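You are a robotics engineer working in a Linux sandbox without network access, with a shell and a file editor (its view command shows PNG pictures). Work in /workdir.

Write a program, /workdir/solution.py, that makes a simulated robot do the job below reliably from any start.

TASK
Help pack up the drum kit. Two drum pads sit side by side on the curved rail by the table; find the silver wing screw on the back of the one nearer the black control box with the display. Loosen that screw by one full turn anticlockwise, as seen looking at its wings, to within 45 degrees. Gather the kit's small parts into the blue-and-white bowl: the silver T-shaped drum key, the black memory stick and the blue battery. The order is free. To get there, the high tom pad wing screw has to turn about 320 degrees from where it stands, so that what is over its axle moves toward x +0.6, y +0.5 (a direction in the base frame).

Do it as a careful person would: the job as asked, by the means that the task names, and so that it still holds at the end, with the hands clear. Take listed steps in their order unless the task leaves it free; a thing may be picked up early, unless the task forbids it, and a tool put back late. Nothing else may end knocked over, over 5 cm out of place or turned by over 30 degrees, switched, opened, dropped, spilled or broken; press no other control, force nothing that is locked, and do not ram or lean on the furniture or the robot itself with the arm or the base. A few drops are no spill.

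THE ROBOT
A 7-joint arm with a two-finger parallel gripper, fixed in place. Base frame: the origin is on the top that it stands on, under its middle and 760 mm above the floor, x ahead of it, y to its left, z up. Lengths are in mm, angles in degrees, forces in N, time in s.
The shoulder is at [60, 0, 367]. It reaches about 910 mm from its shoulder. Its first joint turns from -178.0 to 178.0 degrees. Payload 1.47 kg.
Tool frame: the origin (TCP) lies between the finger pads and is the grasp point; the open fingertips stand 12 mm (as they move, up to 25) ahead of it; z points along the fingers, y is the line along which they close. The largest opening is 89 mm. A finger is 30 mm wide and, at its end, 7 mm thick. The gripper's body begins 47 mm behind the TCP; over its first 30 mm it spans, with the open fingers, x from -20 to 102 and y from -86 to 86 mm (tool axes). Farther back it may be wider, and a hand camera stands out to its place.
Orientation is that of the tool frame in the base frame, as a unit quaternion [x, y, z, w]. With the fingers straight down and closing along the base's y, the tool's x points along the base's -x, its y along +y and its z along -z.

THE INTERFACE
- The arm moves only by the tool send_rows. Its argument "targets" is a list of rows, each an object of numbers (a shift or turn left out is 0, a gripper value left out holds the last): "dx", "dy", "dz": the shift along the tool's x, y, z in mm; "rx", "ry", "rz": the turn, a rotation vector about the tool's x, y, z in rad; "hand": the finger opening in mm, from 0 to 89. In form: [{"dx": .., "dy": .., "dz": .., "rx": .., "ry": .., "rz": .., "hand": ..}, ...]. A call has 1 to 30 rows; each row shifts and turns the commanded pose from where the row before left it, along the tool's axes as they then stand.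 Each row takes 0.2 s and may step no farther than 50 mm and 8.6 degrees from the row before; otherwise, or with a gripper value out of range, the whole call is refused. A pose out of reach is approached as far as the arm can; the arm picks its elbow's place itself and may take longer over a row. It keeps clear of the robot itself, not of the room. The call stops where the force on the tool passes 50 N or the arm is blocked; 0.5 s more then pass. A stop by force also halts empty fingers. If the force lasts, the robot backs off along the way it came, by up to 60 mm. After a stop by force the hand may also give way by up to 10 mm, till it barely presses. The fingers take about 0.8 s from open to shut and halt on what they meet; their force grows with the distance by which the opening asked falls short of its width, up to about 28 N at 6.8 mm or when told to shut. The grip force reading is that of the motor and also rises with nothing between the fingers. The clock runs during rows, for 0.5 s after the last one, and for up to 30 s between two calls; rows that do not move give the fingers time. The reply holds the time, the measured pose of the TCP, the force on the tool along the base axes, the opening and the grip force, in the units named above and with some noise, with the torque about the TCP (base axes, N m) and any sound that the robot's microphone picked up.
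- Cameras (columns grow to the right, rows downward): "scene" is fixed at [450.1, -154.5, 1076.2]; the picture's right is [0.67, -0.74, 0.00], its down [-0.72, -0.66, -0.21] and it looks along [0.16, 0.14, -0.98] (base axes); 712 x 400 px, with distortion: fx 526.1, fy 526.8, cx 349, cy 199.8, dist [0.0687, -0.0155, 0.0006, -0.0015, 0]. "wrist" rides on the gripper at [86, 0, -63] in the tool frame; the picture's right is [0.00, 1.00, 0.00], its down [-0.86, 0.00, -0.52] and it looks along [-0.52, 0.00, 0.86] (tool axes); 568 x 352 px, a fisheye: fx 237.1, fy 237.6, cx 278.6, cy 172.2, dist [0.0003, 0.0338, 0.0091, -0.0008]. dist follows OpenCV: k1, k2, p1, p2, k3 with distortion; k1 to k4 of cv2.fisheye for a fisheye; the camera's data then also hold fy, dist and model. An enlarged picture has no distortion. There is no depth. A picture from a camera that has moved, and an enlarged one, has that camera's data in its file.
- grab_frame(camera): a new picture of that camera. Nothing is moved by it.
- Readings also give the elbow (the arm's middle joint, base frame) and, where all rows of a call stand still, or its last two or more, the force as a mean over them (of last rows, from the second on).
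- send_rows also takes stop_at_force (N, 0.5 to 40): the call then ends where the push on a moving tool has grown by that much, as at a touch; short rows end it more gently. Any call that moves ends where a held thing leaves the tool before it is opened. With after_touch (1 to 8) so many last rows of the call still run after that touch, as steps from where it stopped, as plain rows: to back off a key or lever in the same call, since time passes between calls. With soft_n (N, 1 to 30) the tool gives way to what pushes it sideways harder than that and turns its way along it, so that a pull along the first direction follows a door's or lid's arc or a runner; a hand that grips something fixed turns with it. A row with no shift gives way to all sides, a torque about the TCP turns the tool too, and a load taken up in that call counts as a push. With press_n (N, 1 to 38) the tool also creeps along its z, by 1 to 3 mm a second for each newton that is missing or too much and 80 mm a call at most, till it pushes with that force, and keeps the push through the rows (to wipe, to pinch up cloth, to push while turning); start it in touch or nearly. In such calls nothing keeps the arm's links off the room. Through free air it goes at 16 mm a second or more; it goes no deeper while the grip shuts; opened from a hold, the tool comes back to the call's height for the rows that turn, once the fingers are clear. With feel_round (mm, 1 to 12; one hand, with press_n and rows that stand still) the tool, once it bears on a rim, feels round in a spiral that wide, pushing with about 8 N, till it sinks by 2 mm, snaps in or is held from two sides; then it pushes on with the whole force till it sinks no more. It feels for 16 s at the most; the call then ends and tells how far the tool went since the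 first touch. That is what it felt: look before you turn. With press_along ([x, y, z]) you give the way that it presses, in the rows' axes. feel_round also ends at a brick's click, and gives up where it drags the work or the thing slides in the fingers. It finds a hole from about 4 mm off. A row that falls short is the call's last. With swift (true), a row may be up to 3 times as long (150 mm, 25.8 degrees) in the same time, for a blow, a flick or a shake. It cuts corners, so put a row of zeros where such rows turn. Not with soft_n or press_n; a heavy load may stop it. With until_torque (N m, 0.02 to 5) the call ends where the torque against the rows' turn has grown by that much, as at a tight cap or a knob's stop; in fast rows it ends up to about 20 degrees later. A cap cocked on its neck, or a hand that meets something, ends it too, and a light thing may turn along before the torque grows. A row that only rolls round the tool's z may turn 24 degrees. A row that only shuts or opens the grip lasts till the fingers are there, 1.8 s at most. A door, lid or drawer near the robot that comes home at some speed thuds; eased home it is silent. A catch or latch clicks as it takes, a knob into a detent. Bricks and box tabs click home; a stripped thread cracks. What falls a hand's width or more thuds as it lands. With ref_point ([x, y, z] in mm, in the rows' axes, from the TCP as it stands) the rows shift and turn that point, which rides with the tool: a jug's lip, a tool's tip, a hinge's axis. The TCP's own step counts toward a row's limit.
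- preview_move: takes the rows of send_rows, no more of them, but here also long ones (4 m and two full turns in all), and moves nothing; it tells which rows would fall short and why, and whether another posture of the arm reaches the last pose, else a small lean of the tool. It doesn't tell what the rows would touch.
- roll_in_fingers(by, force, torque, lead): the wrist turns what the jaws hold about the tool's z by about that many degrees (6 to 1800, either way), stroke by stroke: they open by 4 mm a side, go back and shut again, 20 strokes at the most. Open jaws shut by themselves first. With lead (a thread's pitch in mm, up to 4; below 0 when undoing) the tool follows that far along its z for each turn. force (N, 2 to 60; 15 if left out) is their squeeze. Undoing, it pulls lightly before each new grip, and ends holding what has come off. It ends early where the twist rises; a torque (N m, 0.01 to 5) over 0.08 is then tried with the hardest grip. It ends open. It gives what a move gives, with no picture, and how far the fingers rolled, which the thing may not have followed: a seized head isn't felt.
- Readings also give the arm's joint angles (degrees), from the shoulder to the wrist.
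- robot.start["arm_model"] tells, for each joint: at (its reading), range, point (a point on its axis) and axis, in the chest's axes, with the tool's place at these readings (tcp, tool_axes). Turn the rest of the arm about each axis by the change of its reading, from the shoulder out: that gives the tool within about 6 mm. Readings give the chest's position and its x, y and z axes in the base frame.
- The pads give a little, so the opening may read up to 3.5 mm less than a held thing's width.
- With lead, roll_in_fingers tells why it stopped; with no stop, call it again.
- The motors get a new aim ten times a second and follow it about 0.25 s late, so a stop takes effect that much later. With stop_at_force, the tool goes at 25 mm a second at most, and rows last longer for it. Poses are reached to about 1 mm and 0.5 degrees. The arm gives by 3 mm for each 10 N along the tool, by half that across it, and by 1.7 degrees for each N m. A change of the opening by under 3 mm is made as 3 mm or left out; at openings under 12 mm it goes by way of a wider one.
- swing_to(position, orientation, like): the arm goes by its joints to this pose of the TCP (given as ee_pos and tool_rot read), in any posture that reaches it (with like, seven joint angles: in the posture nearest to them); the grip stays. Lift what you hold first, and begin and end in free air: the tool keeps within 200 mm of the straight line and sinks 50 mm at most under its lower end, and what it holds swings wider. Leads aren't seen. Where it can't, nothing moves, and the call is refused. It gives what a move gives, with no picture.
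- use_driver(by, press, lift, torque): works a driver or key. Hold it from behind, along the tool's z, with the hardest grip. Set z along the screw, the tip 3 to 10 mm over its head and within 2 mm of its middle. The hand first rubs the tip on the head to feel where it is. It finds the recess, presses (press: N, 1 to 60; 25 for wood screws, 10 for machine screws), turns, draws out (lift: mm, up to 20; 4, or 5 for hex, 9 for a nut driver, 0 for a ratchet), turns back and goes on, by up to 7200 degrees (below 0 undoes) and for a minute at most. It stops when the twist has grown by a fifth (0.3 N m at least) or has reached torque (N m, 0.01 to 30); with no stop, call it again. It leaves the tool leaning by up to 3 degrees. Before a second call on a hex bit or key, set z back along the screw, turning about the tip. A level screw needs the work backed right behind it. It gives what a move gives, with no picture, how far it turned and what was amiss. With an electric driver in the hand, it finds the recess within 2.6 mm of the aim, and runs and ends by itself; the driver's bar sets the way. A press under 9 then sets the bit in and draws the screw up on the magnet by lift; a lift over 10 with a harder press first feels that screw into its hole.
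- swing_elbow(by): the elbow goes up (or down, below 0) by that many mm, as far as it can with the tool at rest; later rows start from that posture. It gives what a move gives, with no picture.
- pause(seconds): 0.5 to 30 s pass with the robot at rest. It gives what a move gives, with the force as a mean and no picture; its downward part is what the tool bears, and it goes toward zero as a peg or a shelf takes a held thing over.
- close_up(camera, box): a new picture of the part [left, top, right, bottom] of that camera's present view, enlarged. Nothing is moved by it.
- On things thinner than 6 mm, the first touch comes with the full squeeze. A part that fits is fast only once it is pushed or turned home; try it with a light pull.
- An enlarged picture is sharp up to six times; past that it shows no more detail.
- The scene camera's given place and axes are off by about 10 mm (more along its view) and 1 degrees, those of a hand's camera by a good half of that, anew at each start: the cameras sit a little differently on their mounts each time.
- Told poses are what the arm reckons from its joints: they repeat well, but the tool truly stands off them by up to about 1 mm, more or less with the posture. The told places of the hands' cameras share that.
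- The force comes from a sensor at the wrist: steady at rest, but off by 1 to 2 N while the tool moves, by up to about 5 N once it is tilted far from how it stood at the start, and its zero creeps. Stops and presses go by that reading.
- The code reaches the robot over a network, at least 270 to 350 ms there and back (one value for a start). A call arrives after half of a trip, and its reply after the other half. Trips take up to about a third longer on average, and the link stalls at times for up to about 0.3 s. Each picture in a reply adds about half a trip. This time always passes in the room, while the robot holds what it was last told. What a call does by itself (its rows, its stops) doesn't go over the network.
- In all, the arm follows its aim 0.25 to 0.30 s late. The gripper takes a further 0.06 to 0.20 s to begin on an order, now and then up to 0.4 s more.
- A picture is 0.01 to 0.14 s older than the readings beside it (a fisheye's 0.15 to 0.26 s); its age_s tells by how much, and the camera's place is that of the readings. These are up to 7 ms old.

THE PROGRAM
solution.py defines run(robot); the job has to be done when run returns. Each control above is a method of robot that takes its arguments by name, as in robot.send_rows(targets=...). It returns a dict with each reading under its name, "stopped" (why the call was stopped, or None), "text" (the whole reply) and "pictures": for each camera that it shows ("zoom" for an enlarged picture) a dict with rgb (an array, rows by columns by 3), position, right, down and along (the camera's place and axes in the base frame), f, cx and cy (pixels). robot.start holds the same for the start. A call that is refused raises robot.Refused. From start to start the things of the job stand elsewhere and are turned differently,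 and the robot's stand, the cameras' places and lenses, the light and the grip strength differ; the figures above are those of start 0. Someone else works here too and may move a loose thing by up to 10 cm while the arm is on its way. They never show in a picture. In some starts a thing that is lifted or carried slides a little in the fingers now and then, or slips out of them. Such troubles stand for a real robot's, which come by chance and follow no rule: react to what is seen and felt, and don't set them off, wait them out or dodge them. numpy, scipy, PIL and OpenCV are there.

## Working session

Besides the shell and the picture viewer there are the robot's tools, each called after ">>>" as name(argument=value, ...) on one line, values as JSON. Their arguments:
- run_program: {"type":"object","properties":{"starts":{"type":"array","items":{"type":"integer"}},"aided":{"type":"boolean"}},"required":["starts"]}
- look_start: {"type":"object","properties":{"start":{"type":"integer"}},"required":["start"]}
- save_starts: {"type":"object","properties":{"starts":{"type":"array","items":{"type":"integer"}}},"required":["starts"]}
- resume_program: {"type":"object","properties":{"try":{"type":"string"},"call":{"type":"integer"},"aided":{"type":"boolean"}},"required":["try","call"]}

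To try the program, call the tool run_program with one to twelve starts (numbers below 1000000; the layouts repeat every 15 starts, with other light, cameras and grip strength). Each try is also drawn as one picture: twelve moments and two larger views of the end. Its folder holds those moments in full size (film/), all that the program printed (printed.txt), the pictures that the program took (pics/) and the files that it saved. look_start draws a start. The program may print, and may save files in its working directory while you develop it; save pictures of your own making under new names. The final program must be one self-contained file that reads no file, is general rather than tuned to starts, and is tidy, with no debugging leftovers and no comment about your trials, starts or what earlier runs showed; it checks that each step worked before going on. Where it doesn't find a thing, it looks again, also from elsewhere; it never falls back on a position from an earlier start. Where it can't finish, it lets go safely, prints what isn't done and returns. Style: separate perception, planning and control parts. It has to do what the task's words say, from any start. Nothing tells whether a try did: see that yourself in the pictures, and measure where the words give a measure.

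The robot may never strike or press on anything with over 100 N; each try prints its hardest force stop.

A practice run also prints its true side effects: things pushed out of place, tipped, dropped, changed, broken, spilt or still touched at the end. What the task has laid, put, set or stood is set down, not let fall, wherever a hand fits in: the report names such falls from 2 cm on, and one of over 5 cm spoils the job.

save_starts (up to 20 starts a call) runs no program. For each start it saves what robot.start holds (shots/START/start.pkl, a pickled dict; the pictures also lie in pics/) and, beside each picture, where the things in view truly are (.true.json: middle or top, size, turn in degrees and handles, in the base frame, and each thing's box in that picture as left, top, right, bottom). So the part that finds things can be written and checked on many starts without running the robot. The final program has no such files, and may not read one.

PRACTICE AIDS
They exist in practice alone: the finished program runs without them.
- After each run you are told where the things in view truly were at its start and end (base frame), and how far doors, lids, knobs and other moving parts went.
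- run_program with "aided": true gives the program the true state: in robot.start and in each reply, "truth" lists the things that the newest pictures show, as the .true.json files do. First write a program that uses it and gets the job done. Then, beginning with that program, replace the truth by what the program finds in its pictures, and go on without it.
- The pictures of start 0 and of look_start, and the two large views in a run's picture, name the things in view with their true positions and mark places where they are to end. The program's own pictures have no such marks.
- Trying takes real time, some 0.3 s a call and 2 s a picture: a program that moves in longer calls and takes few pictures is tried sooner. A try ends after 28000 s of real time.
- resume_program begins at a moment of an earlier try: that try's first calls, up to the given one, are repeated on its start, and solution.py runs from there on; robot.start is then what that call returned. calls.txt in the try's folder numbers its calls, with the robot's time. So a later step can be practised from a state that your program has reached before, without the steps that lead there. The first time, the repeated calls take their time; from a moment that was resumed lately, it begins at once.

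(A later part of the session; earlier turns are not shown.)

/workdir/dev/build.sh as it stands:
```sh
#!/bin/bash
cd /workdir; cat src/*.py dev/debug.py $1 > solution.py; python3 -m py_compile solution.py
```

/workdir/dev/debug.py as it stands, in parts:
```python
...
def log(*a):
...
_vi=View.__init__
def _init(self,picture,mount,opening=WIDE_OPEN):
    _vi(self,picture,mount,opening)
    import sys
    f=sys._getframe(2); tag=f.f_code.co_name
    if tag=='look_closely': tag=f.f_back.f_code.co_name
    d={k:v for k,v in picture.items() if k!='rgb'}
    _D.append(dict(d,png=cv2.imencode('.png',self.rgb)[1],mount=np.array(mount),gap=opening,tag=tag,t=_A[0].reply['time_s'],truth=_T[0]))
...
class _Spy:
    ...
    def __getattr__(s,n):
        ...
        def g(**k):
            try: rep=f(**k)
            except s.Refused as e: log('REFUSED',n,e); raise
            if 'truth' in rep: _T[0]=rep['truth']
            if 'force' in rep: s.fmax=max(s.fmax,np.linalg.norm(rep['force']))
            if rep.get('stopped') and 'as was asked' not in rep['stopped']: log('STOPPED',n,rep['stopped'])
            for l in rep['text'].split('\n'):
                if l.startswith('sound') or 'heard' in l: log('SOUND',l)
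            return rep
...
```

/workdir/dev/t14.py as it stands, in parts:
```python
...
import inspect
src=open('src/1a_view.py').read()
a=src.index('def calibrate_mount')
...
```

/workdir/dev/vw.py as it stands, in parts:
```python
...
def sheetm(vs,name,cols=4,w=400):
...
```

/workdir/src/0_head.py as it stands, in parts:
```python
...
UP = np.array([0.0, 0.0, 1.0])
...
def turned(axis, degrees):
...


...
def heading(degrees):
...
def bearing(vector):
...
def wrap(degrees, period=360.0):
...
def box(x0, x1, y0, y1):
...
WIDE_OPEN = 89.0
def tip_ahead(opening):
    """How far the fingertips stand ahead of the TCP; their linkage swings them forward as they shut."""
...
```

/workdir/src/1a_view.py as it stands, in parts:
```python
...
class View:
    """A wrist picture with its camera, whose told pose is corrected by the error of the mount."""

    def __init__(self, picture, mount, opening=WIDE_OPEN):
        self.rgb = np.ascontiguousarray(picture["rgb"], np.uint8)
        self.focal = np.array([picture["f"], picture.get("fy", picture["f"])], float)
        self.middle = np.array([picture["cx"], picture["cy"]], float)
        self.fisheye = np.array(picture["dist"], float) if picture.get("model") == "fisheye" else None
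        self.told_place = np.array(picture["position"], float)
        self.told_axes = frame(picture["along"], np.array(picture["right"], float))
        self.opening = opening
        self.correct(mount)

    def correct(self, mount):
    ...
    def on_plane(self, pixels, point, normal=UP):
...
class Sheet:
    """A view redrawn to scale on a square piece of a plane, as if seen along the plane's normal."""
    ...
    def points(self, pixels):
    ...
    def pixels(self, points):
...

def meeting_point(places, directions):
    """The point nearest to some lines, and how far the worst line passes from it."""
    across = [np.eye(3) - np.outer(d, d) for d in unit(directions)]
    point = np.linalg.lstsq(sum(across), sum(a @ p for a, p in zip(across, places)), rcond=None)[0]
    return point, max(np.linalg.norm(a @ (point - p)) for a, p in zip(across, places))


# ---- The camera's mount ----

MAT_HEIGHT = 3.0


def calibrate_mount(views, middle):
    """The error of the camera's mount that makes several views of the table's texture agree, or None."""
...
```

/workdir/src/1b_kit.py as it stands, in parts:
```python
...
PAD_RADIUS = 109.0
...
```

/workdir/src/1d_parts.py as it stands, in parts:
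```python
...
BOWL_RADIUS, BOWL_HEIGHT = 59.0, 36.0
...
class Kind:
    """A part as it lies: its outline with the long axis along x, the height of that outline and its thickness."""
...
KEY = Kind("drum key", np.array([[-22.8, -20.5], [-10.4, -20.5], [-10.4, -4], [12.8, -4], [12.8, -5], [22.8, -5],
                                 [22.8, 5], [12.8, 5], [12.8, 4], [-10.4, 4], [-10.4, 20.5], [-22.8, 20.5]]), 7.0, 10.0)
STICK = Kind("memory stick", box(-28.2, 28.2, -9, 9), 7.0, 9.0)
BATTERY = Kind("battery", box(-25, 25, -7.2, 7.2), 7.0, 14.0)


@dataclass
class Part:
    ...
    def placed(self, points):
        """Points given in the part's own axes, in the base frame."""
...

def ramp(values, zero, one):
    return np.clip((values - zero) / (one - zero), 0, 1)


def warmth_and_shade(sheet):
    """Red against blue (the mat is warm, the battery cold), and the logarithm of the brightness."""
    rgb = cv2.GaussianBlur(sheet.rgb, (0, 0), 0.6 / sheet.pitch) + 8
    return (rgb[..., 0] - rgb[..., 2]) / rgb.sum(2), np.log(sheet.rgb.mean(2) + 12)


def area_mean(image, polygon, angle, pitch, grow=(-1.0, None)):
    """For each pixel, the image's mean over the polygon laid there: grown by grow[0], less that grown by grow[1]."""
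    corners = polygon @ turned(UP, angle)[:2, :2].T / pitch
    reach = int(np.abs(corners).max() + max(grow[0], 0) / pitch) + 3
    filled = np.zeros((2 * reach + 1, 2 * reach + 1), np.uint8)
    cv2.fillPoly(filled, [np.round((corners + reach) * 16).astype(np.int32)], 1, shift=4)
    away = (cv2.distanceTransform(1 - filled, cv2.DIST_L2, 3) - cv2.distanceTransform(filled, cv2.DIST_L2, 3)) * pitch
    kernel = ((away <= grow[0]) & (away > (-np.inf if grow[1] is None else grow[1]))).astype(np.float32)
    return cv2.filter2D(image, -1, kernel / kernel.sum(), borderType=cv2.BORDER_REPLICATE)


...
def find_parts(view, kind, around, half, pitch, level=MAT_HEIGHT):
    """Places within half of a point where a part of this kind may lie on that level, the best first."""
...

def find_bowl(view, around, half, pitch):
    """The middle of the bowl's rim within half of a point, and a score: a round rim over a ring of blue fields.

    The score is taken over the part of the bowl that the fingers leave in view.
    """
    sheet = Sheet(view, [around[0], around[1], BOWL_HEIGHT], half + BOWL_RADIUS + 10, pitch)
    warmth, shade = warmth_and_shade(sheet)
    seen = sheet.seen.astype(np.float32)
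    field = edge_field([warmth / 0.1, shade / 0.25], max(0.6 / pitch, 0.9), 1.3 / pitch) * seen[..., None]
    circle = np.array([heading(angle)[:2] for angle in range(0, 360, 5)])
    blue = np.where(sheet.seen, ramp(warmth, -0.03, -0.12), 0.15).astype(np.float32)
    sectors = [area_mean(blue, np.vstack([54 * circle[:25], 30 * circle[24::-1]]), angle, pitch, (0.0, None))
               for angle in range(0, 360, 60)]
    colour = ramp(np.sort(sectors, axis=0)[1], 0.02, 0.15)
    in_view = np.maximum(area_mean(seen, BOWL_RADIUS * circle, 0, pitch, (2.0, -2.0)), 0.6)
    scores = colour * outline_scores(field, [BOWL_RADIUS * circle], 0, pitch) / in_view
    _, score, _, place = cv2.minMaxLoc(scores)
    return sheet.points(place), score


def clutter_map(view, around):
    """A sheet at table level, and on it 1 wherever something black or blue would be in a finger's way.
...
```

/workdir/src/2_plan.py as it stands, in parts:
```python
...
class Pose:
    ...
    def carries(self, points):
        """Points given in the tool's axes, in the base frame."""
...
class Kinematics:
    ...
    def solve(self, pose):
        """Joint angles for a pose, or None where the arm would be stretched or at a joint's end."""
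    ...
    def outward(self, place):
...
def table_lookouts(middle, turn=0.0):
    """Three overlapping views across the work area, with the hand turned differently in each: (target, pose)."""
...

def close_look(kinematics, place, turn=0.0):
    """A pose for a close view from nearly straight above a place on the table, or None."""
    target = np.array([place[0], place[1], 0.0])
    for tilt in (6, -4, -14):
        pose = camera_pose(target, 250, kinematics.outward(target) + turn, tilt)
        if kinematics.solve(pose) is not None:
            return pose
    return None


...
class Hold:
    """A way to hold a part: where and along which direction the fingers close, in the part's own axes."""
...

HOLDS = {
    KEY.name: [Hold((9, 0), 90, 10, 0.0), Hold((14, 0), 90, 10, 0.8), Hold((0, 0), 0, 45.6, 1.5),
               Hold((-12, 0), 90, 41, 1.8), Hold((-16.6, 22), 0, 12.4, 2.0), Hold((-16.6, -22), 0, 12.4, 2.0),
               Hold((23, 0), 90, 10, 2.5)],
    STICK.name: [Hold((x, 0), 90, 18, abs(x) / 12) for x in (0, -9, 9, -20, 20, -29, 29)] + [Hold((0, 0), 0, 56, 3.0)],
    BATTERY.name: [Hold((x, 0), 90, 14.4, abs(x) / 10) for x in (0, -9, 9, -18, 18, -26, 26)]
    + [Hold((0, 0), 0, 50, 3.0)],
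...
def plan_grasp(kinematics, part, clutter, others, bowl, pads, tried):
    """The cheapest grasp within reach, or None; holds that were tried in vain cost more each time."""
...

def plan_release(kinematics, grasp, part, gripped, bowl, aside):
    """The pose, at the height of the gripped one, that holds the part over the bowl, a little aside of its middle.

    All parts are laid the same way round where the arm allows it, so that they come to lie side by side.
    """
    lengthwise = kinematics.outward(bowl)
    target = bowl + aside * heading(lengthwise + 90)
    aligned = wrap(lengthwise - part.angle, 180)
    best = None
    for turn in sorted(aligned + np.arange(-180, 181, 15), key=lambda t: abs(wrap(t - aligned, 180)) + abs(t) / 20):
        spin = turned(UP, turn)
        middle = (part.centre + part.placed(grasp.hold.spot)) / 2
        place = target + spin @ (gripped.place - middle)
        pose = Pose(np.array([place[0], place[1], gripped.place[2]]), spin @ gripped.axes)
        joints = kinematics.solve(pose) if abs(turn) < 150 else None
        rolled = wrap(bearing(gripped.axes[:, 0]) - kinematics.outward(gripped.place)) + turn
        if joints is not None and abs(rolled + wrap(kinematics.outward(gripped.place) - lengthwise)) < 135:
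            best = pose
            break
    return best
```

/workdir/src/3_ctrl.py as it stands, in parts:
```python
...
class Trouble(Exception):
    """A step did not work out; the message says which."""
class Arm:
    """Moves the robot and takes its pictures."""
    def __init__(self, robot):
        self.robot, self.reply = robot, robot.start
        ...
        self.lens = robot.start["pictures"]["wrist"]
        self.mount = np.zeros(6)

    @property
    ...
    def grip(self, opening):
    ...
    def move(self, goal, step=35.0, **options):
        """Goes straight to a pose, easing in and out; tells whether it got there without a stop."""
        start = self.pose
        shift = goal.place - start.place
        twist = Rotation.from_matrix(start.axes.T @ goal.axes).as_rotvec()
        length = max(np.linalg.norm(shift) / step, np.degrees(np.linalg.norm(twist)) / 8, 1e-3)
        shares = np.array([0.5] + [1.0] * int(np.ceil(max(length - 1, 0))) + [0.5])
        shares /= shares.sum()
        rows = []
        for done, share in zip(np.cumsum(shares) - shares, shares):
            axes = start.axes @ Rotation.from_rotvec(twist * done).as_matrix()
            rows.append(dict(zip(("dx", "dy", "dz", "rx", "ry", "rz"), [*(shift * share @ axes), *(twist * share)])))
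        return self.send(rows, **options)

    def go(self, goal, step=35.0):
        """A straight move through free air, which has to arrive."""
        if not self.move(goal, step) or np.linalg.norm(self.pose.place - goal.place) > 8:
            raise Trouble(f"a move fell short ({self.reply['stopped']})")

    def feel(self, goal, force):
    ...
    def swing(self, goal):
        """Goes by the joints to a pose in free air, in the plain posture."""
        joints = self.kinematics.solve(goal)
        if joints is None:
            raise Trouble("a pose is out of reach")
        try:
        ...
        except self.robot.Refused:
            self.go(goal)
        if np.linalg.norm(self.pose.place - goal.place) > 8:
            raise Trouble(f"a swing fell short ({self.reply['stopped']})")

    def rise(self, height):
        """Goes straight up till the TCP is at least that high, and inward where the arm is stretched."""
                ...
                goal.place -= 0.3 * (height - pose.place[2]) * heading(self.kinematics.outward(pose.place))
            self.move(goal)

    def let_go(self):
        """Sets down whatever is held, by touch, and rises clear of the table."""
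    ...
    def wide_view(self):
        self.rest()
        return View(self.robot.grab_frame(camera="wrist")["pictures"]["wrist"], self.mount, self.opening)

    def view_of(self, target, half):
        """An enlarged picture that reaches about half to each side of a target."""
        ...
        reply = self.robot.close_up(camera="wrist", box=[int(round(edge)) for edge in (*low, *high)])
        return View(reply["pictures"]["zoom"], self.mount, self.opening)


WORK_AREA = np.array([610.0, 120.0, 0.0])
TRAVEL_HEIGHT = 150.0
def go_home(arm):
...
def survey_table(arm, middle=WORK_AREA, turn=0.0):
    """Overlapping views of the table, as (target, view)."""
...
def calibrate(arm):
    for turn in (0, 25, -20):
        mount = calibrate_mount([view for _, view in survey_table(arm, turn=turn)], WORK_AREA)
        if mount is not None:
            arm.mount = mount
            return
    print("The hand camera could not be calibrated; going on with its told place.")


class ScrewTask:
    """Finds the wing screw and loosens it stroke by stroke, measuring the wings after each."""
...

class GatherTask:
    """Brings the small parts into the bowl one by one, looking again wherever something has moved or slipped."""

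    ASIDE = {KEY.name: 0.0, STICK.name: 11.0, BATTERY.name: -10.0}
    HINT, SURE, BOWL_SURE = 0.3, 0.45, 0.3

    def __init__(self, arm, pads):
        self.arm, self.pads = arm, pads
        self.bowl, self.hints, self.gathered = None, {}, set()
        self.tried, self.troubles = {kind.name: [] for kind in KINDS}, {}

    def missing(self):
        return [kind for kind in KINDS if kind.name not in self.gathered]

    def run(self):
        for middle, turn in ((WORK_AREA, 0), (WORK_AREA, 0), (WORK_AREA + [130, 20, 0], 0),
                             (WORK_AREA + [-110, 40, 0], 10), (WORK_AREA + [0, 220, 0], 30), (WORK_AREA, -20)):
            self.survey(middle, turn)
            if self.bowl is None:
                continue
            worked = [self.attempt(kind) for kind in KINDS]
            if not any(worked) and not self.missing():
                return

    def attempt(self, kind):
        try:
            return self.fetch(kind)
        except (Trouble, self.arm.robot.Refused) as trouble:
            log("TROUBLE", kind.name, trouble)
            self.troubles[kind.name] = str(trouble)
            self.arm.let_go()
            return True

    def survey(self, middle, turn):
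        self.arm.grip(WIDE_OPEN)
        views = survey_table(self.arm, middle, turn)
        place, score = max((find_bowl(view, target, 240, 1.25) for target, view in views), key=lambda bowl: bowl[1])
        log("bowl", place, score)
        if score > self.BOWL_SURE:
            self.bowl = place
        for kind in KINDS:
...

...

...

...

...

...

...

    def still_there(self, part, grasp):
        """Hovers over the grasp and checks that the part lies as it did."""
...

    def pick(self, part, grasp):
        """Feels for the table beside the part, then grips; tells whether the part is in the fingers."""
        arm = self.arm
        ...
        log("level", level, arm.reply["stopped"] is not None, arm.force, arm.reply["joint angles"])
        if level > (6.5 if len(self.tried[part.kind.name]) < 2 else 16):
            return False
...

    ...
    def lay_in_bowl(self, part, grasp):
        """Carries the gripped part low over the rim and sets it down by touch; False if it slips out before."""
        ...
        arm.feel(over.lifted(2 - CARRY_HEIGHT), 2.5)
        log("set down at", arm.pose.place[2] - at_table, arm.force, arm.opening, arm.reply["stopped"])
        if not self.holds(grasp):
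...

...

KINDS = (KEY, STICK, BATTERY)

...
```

View /workdir/v/m.png

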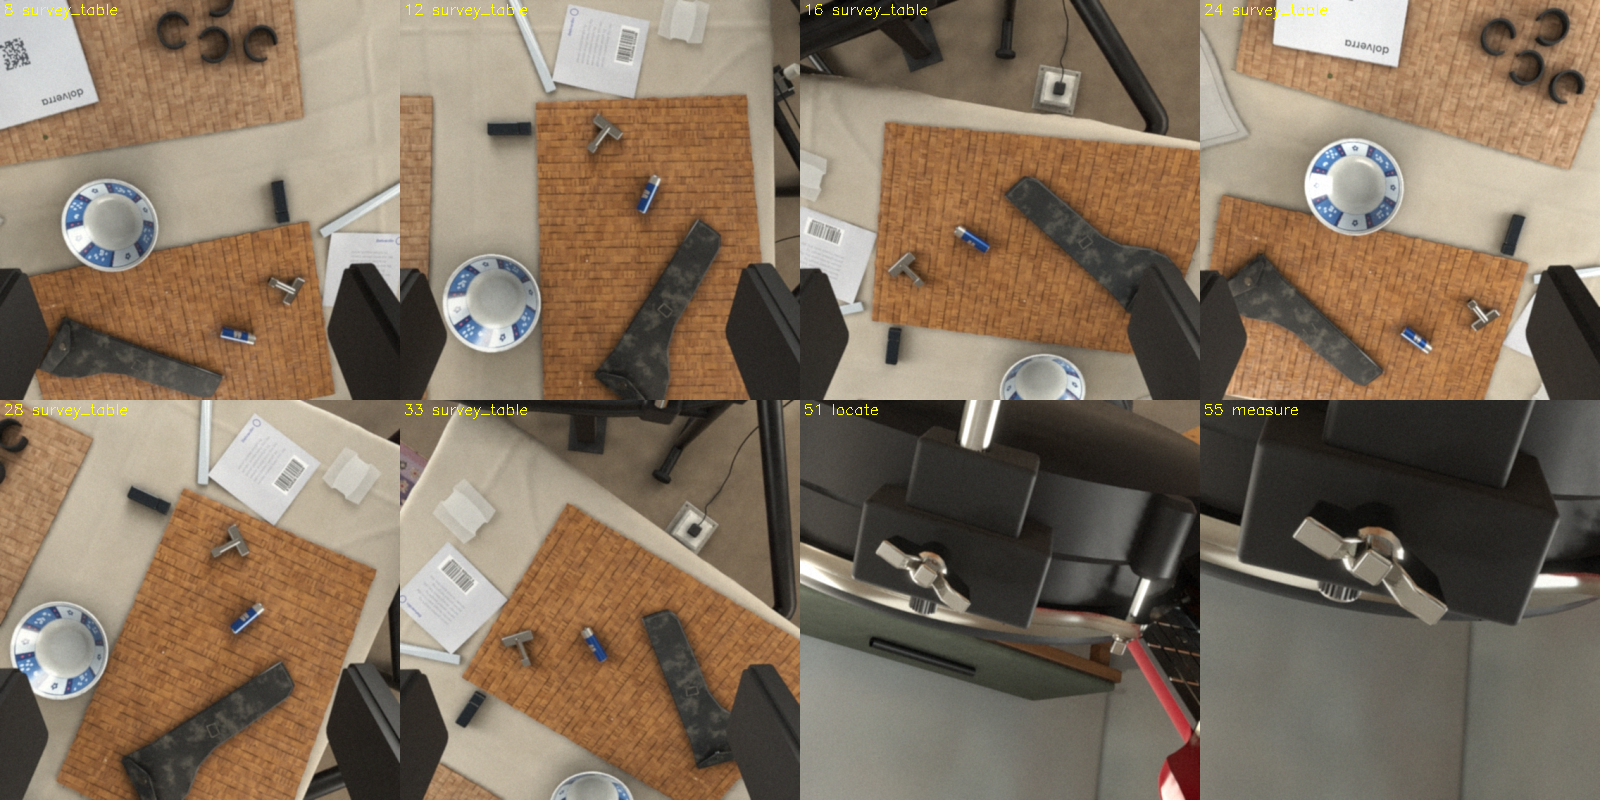

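```bash
cd /workdir && python3 - <<'EOF'
p='src/1a_view.py'; s=open(p).read()
s=s.replace('''    """A wrist picture with its camera, whose told pose is corrected by the error of the mount."""

    def __init__(self, picture, mount, opening=WIDE_OPEN):
        self.rgb = np.ascontiguousarray(picture["rgb"], np.uint8)
''','''    """A wrist picture with its camera, corrected for the error of the mount and for the colour cast."""

    def __init__(self, picture, mount, opening=WIDE_OPEN, red_gain=1.0):
        self.rgb = np.clip(np.round(picture["rgb"] * np.array([red_gain, 1, 1 / red_gain])), 0, 255).astype(np.uint8)
''')
s=s.replace('''def meeting_point(''','''def ramp(values, zero, one):
    return np.clip((values - zero) / (one - zero), 0, 1)


def warmth_and_shade(sheet):
    """Red against blue (the mat is warm, the battery cold), and the logarithm of the brightness."""
    rgb = cv2.GaussianBlur(sheet.rgb, (0, 0), 0.6 / sheet.pitch) + 8
    return (rgb[..., 0] - rgb[..., 2]) / rgb.sum(2), np.log(sheet.rgb.mean(2) + 12)


def meeting_point(''')
s=s.replace('''# ---- The camera's mount ----

MAT_HEIGHT = 3.0
''','''# ---- The table, and the camera's errors as the table shows them ----

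MAT_HEIGHT, MAT_WARMTH = 3.0, 0.26


def table_points(view, around):
    """Points on the rim of what a view shows of the table's top: the warm mat and the brighter cloth."""
    sheet = Sheet(view, [around[0], around[1], 0.0], 300, 4.0)
    warmth, shade = warmth_and_shade(sheet)
    mat = (warmth > MAT_WARMTH - 0.07) & sheet.seen
    if mat.mean() < 0.03:
        return np.empty((0, 3))
    top = mat | (shade > np.median(shade[mat]) + 0.22) & sheet.seen
    top = cv2.morphologyEx(top.astype(np.uint8), cv2.MORPH_CLOSE, np.ones((2, 2)))
    patches = cv2.findContours(cv2.morphologyEx(top, cv2.MORPH_OPEN, np.ones((15, 15))), cv2.RETR_EXTERNAL,
                               cv2.CHAIN_APPROX_SIMPLE)[0]
    return sheet.points(np.concatenate(patches)[:, 0]) if patches else np.empty((0, 3))


def calibrate_colour(views, middle):
    """The gain on red (and its inverse on blue) that gives the mat its usual warmth."""
    sheets = [Sheet(view, [middle[0], middle[1], MAT_HEIGHT], 250, 4.0) for view in views]
    colours = np.concatenate([sheet.rgb[sheet.seen] for sheet in sheets]) + 8
    warmth = (colours[:, 0] - colours[:, 2]) / colours.sum(1)
    red, green, blue = np.median(colours[warmth > np.percentile(warmth, 75)], axis=0)
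    gains = np.linspace(0.85, 1.18, 34)
    return float(np.interp(MAT_WARMTH, (red * gains - blue / gains) / (red * gains + green + blue / gains), gains))
''')
open(p,'w').write(s)

p='src/1d_parts.py'; s=open(p).read()
a=s.index('def ramp('); b=s.index('def area_mean')
s=s[:a]+s[b:]
s=s.replace('''BATTERY = Kind("battery", box(-25, 25, -7.2, 7.2), 7.0, 14.0)
''','''BATTERY = Kind("battery", box(-25, 25, -7.2, 7.2), 7.0, 14.0)
KINDS = (KEY, STICK, BATTERY)
CAP_SEAM = 12.5
''')
s=s.replace('''def find_bowl(''','''def with_cap_ahead(view, stick):
    """The stick with its own x pointing to the cap, which a seam across its top sets off from the body."""
    sheet = Sheet(view, stick.centre + STICK.thickness * UP, 20, 0.4, turned(UP, stick.angle))
    profile = warmth_and_shade(sheet)[1][sheet.mid_pixel - 12:sheet.mid_pixel + 13].mean(0)
    along = (np.arange(len(profile)) - sheet.mid_pixel) * sheet.pitch
    ahead, behind = (np.abs(np.diff(profile[np.abs(along - side * CAP_SEAM) < 4.5])).sum() for side in (1, -1))
    return stick if ahead >= behind else Part(STICK, stick.centre, stick.angle + 180, stick.score)


def find_bowl(''')
open(p,'w').write(s)

p='src/2_plan.py'; s=open(p).read()
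s=s.replace('''    STICK.name: [Hold((x, 0), 90, 18, abs(x) / 12) for x in (0, -9, 9, -20, 20, -29, 29)] + [Hold((0, 0), 0, 56, 3.0)],
''','''    STICK.name: [Hold((x, 0), 90, 18, (-x - 9) / 12) for x in (-9, -15, -22, -30)] + [Hold((0, 0), 0, 56, 3.0)],
''')
s=s.replace('''HOLDS = {
''','''# The stick is held by its body or end to end, since a squeeze across the seam loosens its cap.
HOLDS = {
''')
s=s.replace('''def close_look(''','''def clear_of_kit(place, pads):
    """Whether the hand may come down at a place without getting among the pads and what leans on them."""
    return all(np.linalg.norm((place - pad.centre)[:2]) > 2.4 * PAD_RADIUS for pad in pads)


def close_look(''')
a=s.index('def plan_release')
s=s[:a]+'''def plan_release(kinematics, grasp, part, gripped, bowl, aside):
    """The pose, as high as the gripped one, that holds the part over the bowl and so far aside of its middle; or None.

    The parts are laid the same way round where the arm allows it, so that they come to lie side by side.
    """
    lengthwise = kinematics.outward(bowl)
    target = bowl + aside * heading(lengthwise + 90)
    middle = 0.8 * part.centre + 0.2 * part.placed(grasp.hold.spot)
    aligned, wrist = wrap(lengthwise - part.angle, 180), wrap(bearing(gripped.axes[:, 0]) - lengthwise)
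    for turn in sorted(aligned + np.arange(-180, 181, 15), key=lambda t: abs(wrap(t - aligned, 180)) + abs(t) / 20):
        spin = turned(UP, turn)
        pose = Pose(np.append((target + spin @ (gripped.place - middle))[:2], gripped.place[2]), spin @ gripped.axes)
        if abs(turn) < 150 and abs(wrist + turn) < 135 and kinematics.solve(pose) is not None:
            return pose
    return None

'''
open(p,'w').write(s)

p='src/3_ctrl.py'; s=open(p).read()
s=s.replace('''        self.mount = np.zeros(6)
''','''        self.mount, self.red_gain = np.zeros(6), 1.0
''')
s=s.replace('''        if not self.move(goal, step) or np.linalg.norm(self.pose.place - goal.place) > 8:
            raise Trouble(f"a move fell short ({self.reply['stopped']})")
''','''        start = self.pose
        self.move(goal, step)
        self.check_arrival(start, goal)

    def check_arrival(self, start, goal):
        """After a move that was stopped or fell short, goes back the way it came."""
        reason = self.reply["stopped"]
        if reason or np.linalg.norm(self.pose.place - goal.place) > 8:
            self.move(start, 20)
            raise Trouble(f"the arm did not get where it was sent ({reason or 'out of reach'})")
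''')
s=s.replace('''        joints = self.kinematics.solve(goal)
        if joints is None:''','''        start, joints = self.pose, self.kinematics.solve(goal)
        if joints is None:''')
s=s.replace('''            self.go(goal)
        if np.linalg.norm(self.pose.place - goal.place) > 8:
            raise Trouble(f"a swing fell short ({self.reply['stopped']})")
''','''            self.move(goal)
        self.check_arrival(start, goal)
''')
s=s.replace('''        return View(self.robot.grab_frame(camera="wrist")["pictures"]["wrist"], self.mount, self.opening)
''','''        return View(self.robot.grab_frame(camera="wrist")["pictures"]["wrist"], self.mount, self.opening, self.red_gain)
''')
s=s.replace('''View(reply["pictures"]["zoom"], self.mount, self.opening)''','''View(reply["pictures"]["zoom"], self.mount, self.opening, self.red_gain)''')
s=s.replace('''    for turn in (0, 25, -20):
        mount = calibrate_mount([view for _, view in survey_table(arm, turn=turn)], WORK_AREA)
        if mount is not None:
            arm.mount = mount
            return
''','''    """Works out the hand camera's errors from overlapping views of the table."""
    go_home(arm)
    for turn in (0, 25, -20):
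        views = [view for _, view in survey_table(arm, turn=turn)]
        mount = calibrate_mount(views, WORK_AREA)
        if mount is not None:
            arm.mount, arm.red_gain = mount, calibrate_colour(views, WORK_AREA)
            log("mount", arm.mount, arm.red_gain)
            return
''')
a=s.index('class GatherTask'); b=s.index('    def still_there')
s=s[:a]+'''class GatherTask:
    """Brings the small parts into the bowl one by one, looking again wherever something has moved or slipped."""

    ASIDE = {KEY.name: 0.0, STICK.name: 13.0, BATTERY.name: -14.0}
    HINT, SURE, SURE_IN_BOWL, BOWL_SURE = 0.3, 0.45, 0.2, 0.35
    # Shifts and turns of the survey, for when something does not show in the middle of the work area.
    ELSEWHERE = (((130, 20, 0), 0), ((-110, 40, 0), 10), ((0, 220, 0), 30), ((0, 0, 0), -20))

    def __init__(self, arm, pads):
        self.arm, self.pads = arm, pads
        self.table, self.bowl, self.hints = np.empty((0, 3)), None, {}
        self.vain_holds = {kind.name: [] for kind in KINDS}
        self.missing = {kind.name: "it was not found" for kind in KINDS}

    def run(self):
        """Ends with a survey that shows no part left on the table."""
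        go_home(self.arm)
        elsewhere, shift, turn = list(self.ELSEWHERE), (0, 0, 0), 0
        for _ in range(10):
            self.survey(WORK_AREA + shift, turn)
            if self.bowl is not None and any([self.attempt(kind) for kind in KINDS]):
                shift, turn = (0, 0, 0), 0
            elif self.missing and elsewhere:
                shift, turn = elsewhere.pop(0)
            else:
                break
        if self.bowl is None:
            raise Trouble("the bowl was not found")

    def survey(self, middle, turn):
        """Looks over the table for its extent, the bowl, and hints of the parts."""
        self.arm.rise(TRAVEL_HEIGHT)
        self.arm.grip(WIDE_OPEN)
        views = survey_table(self.arm, middle, turn)
        self.table = np.vstack([self.table] + [table_points(view, target) for target, view in views])
        place, score = max((find_bowl(view, target, 240, 1.25) for target, view in views), key=lambda bowl: bowl[1])
        log("bowl", place, score)
        if score > self.BOWL_SURE:
            self.bowl = place
        for kind in KINDS:
            hints = self.hints[kind.name] = []
            found = [part for target, view in views for part in find_parts(view, kind, target, 260, 1.25)]
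            for part in sorted(found, key=lambda part: -part.score):
                if (part.score > (self.HINT if kind.name in self.missing else self.SURE) and self.on_table(part.centre)
                        and all(np.linalg.norm(part.centre - hint.centre) > 30 for hint in hints)):
                    hints.append(part)
            log("hints", kind.name, [(p.centre[:2].round(), round(float(p.score), 2)) for p in hints])

    def on_table(self, place):
        """Whether a place lies on the table's top, clear of the kit and outside the bowl."""
        if len(self.table) < 3 or not clear_of_kit(place, self.pads):
            return False
        outline = cv2.convexHull(self.table[:, :2].astype(np.float32))
        return (cv2.pointPolygonTest(outline, (float(place[0]), float(place[1])), True) > 0
                and (self.bowl is None or np.linalg.norm((place - self.bowl)[:2]) > BOWL_RADIUS - 4))

    def look_closely(self, place, turn=0.0):
        """A close view of a place, or None if it can't be had; notes the bowl's place where it shows well."""
        pose = close_look(self.arm.kinematics, place, turn)
        if pose is None or not clear_of_kit(place, self.pads):
            return None
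        self.arm.rise(TRAVEL_HEIGHT - 50)
        if self.arm.opening < WIDE_OPEN - 4:
            self.arm.grip(WIDE_OPEN)
        self.arm.swing(pose)
        view = self.arm.view_of(np.array([place[0], place[1], 0.0]), 150)
        bowl, score = find_bowl(view, self.bowl, 120, 1.0)
        if score > self.SURE:
            self.bowl = bowl
        return view

    def spot(self, kind, place):
        """The part as seen from close above, at or near a place, with that view; (None, None) if it isn't there."""
        for turn in (0, 0, 35):
            view = self.look_closely(place, turn)
            if view is None:
                break
            found = [part for part in find_parts(view, kind, place, 125, 0.7) if self.on_table(part.centre)]
            log("spot", kind.name, [(p.centre[:2].round(1), round(p.angle), round(float(p.score), 2)) for p in found])
            if not found or found[0].score < self.HINT:
                break
            if found[0].score > self.SURE and np.linalg.norm((found[0].centre - place)[:2]) < 35:
                return (with_cap_ahead(view, found[0]) if kind is STICK else found[0]), view
            place = found[0].centre
        return None, None

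    def lies_in_bowl(self, kind):
        view = self.look_closely(self.bowl)
        found = [] if view is None else [part for level in (7, 17)
                                         for part in find_parts(view, kind, self.bowl, 20, 0.6, level)]
        log("in bowl", kind.name, [(p.centre[:2].round(1), round(p.angle), round(float(p.score), 2)) for p in found])
        return any(part.score > self.SURE_IN_BOWL and np.linalg.norm((part.centre - self.bowl)[:2]) < 32
                   for part in found)

    def attempt(self, kind):
        """Deals with one part; tells whether it was met with on the table, so that the table needs another look."""
        try:
            return self.fetch(kind)
        except (Trouble, self.arm.robot.Refused) as trouble:
            log("TROUBLE", kind.name, trouble)
            self.missing[kind.name] = str(trouble)
            self.arm.let_go()
            return True

    def fetch(self, kind):
        """Follows the survey's hints of a part, and the part itself when it has been moved or has slipped."""
        places, met = [hint.centre for hint in self.hints[kind.name][:3]], False
        for _ in range(8):
            if not places:
                break
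            part, view = self.spot(kind, places.pop(0))
            if part is None:
                continue
            met, self.missing[kind.name] = True, "it could not be brought there"
            last_place = self.carry_over(part, view)
            if last_place is None:
                self.hints[kind.name] = []
                break
            places.insert(0, last_place)
        if kind.name in self.missing and self.lies_in_bowl(kind):
            del self.missing[kind.name]
        return met

    def carry_over(self, part, view):
        """Takes a part to the bowl. Gives None once it is laid there, else the place at which to look for it."""
        kind = part.kind
        others = [hints[0] for name, hints in self.hints.items() if hints and name != kind.name]
        tried = [hold for hold, place in self.vain_holds[kind.name] if np.linalg.norm(place - part.centre) < 15]
        grasp = plan_grasp(self.arm.kinematics, part, clutter_map(view, part.centre), others, self.bowl, self.pads, tried)
        if grasp is None:
            raise Trouble("it is out of reach")
        log("grasp", grasp.hold, grasp.opening, grasp.pose.place, grasp.pose.axes[:, 2], grasp.pose.axes[:, 0])
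        if not (self.still_there(part, grasp) and self.pick(grasp, 6.5 if len(tried) < 2 else 16)):
            self.vain_holds[kind.name].append((grasp.hold, part.centre))
            return part.centre
        if self.lay_in_bowl(part, grasp):
            return None
        log("LOST", self.arm.pose.place, self.arm.opening, self.arm.reply["stopped"])
        return self.arm.pose.carries([0, 0, tip_ahead(0)])

'''+s[b:]
s=s.replace('''    def pick(self, part, grasp):
        """Feels for the table beside the part, then grips; tells whether the part is in the fingers."""''','''    def pick(self, grasp, highest):
        """Feels for the table beside the part and grips unless it was met too high; tells whether the part is held."""''')
s=s.replace('''        if level > (6.5 if len(self.tried[part.kind.name]) < 2 else 16):''','''        if level > highest:''')
a=s.index('KINDS = (KEY, STICK, BATTERY)')
s=s[:a]+'''def guarded(arm, step, what):
    """Runs a step; where it can't be finished, lets go and says so."""
    try:
        step()
    except (Trouble, arm.robot.Refused) as trouble:
        print(f"Not done: {what}: {trouble}.")
        arm.let_go()


def run(robot):
    arm = Arm(robot)
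    guarded(arm, lambda: calibrate(arm), "calibrating the hand camera")
    screw = ScrewTask(arm)
    guarded(arm, screw.run, "loosening the wing screw by a full turn")
    gather = GatherTask(arm, screw.pads)
    guarded(arm, gather.run, "gathering the small parts")
    guarded(arm, lambda: go_home(arm), "taking the hand clear")
    for name, reason in gather.missing.items():
        print(f"Not done: the {name} is not seen in the bowl: {reason}.")
'''
open(p,'w').write(s)

p='dev/debug.py'; s=open(p).read()
s=s.replace('def _init(self,picture,mount,opening=WIDE_OPEN):\n    _vi(self,picture,mount,opening)','def _init(self,picture,mount,opening=WIDE_OPEN,gain=1.0):\n    _vi(self,picture,mount,opening,gain)')
s=s.replace("log('STOPPED',n,rep['stopped'])","log('STOPPED',n,rep['stopped'][:70])")
open(p,'w').write(s)
EOF
sed -i 's/arm.force, arm.opening, arm.reply\["stopped"\])/arm.force, arm.opening)/' src/3_ctrl.py
cat > dev/t15.py <<'EOF'
from vw import *
out=[]
for p in sorted(glob.glob('runs/00[67]*/views.pkl')):
    al=views('/workdir/'+p); vs=[v for v in al if v.tag=='survey_table'][-3:]
    if '1012' in p: vs=[v for v in al if v.tag=='survey_table'][3:6]
    g=calibrate_colour(vs,WORK_AREA)
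    for v in vs: v.rgb=np.clip(v.rgb*[g,1,1/g],0,255).astype(np.uint8)
    P=np.vstack([table_points(v,t) for v,(t,_) in zip(vs,table_lookouts(WORK_AREA))])
    s=Sheet(vs[2],[610,100,0],450,2.0); im=np.zeros_like(s.rgb)
    for v in vs: q=Sheet(v,[610,100,0],450,2.0); im[q.seen]=q.rgb[q.seen]
    cv2.polylines(im,[cv2.convexHull(s.pixels(P).astype(np.int32))],True,(0,255,0),2); out.append(im[::-1,::-1].transpose(1,0,2))
    v=[v for v in al if v.tag=='spot' and v.on_plane([v.middle],np.zeros(3))[0][1]>170][0]
    q=find_parts(v,STICK,v.on_plane([v.middle],np.zeros(3))[0],30,0.7)[0]
    print(p[5:19],round(g,3),with_cap_ahead(v,q).angle)
sheetm(out,'m',4,400)
EOF
python3 dev/t15.py; dev/build.sh
```

```text
006_start0/vie 1.001 269.22591756367444
007_start1006/ 1.007 269.09141778474986
007_start1007/ 0.99 268.44019073152606
007_start1008/ 0.999 269.04702899446085
007_start1009/ 0.966 269.39854588654964
007_start1010/ 0.983 269.06598265149876
007_start1012/ 1.048 269.8620738435227
```

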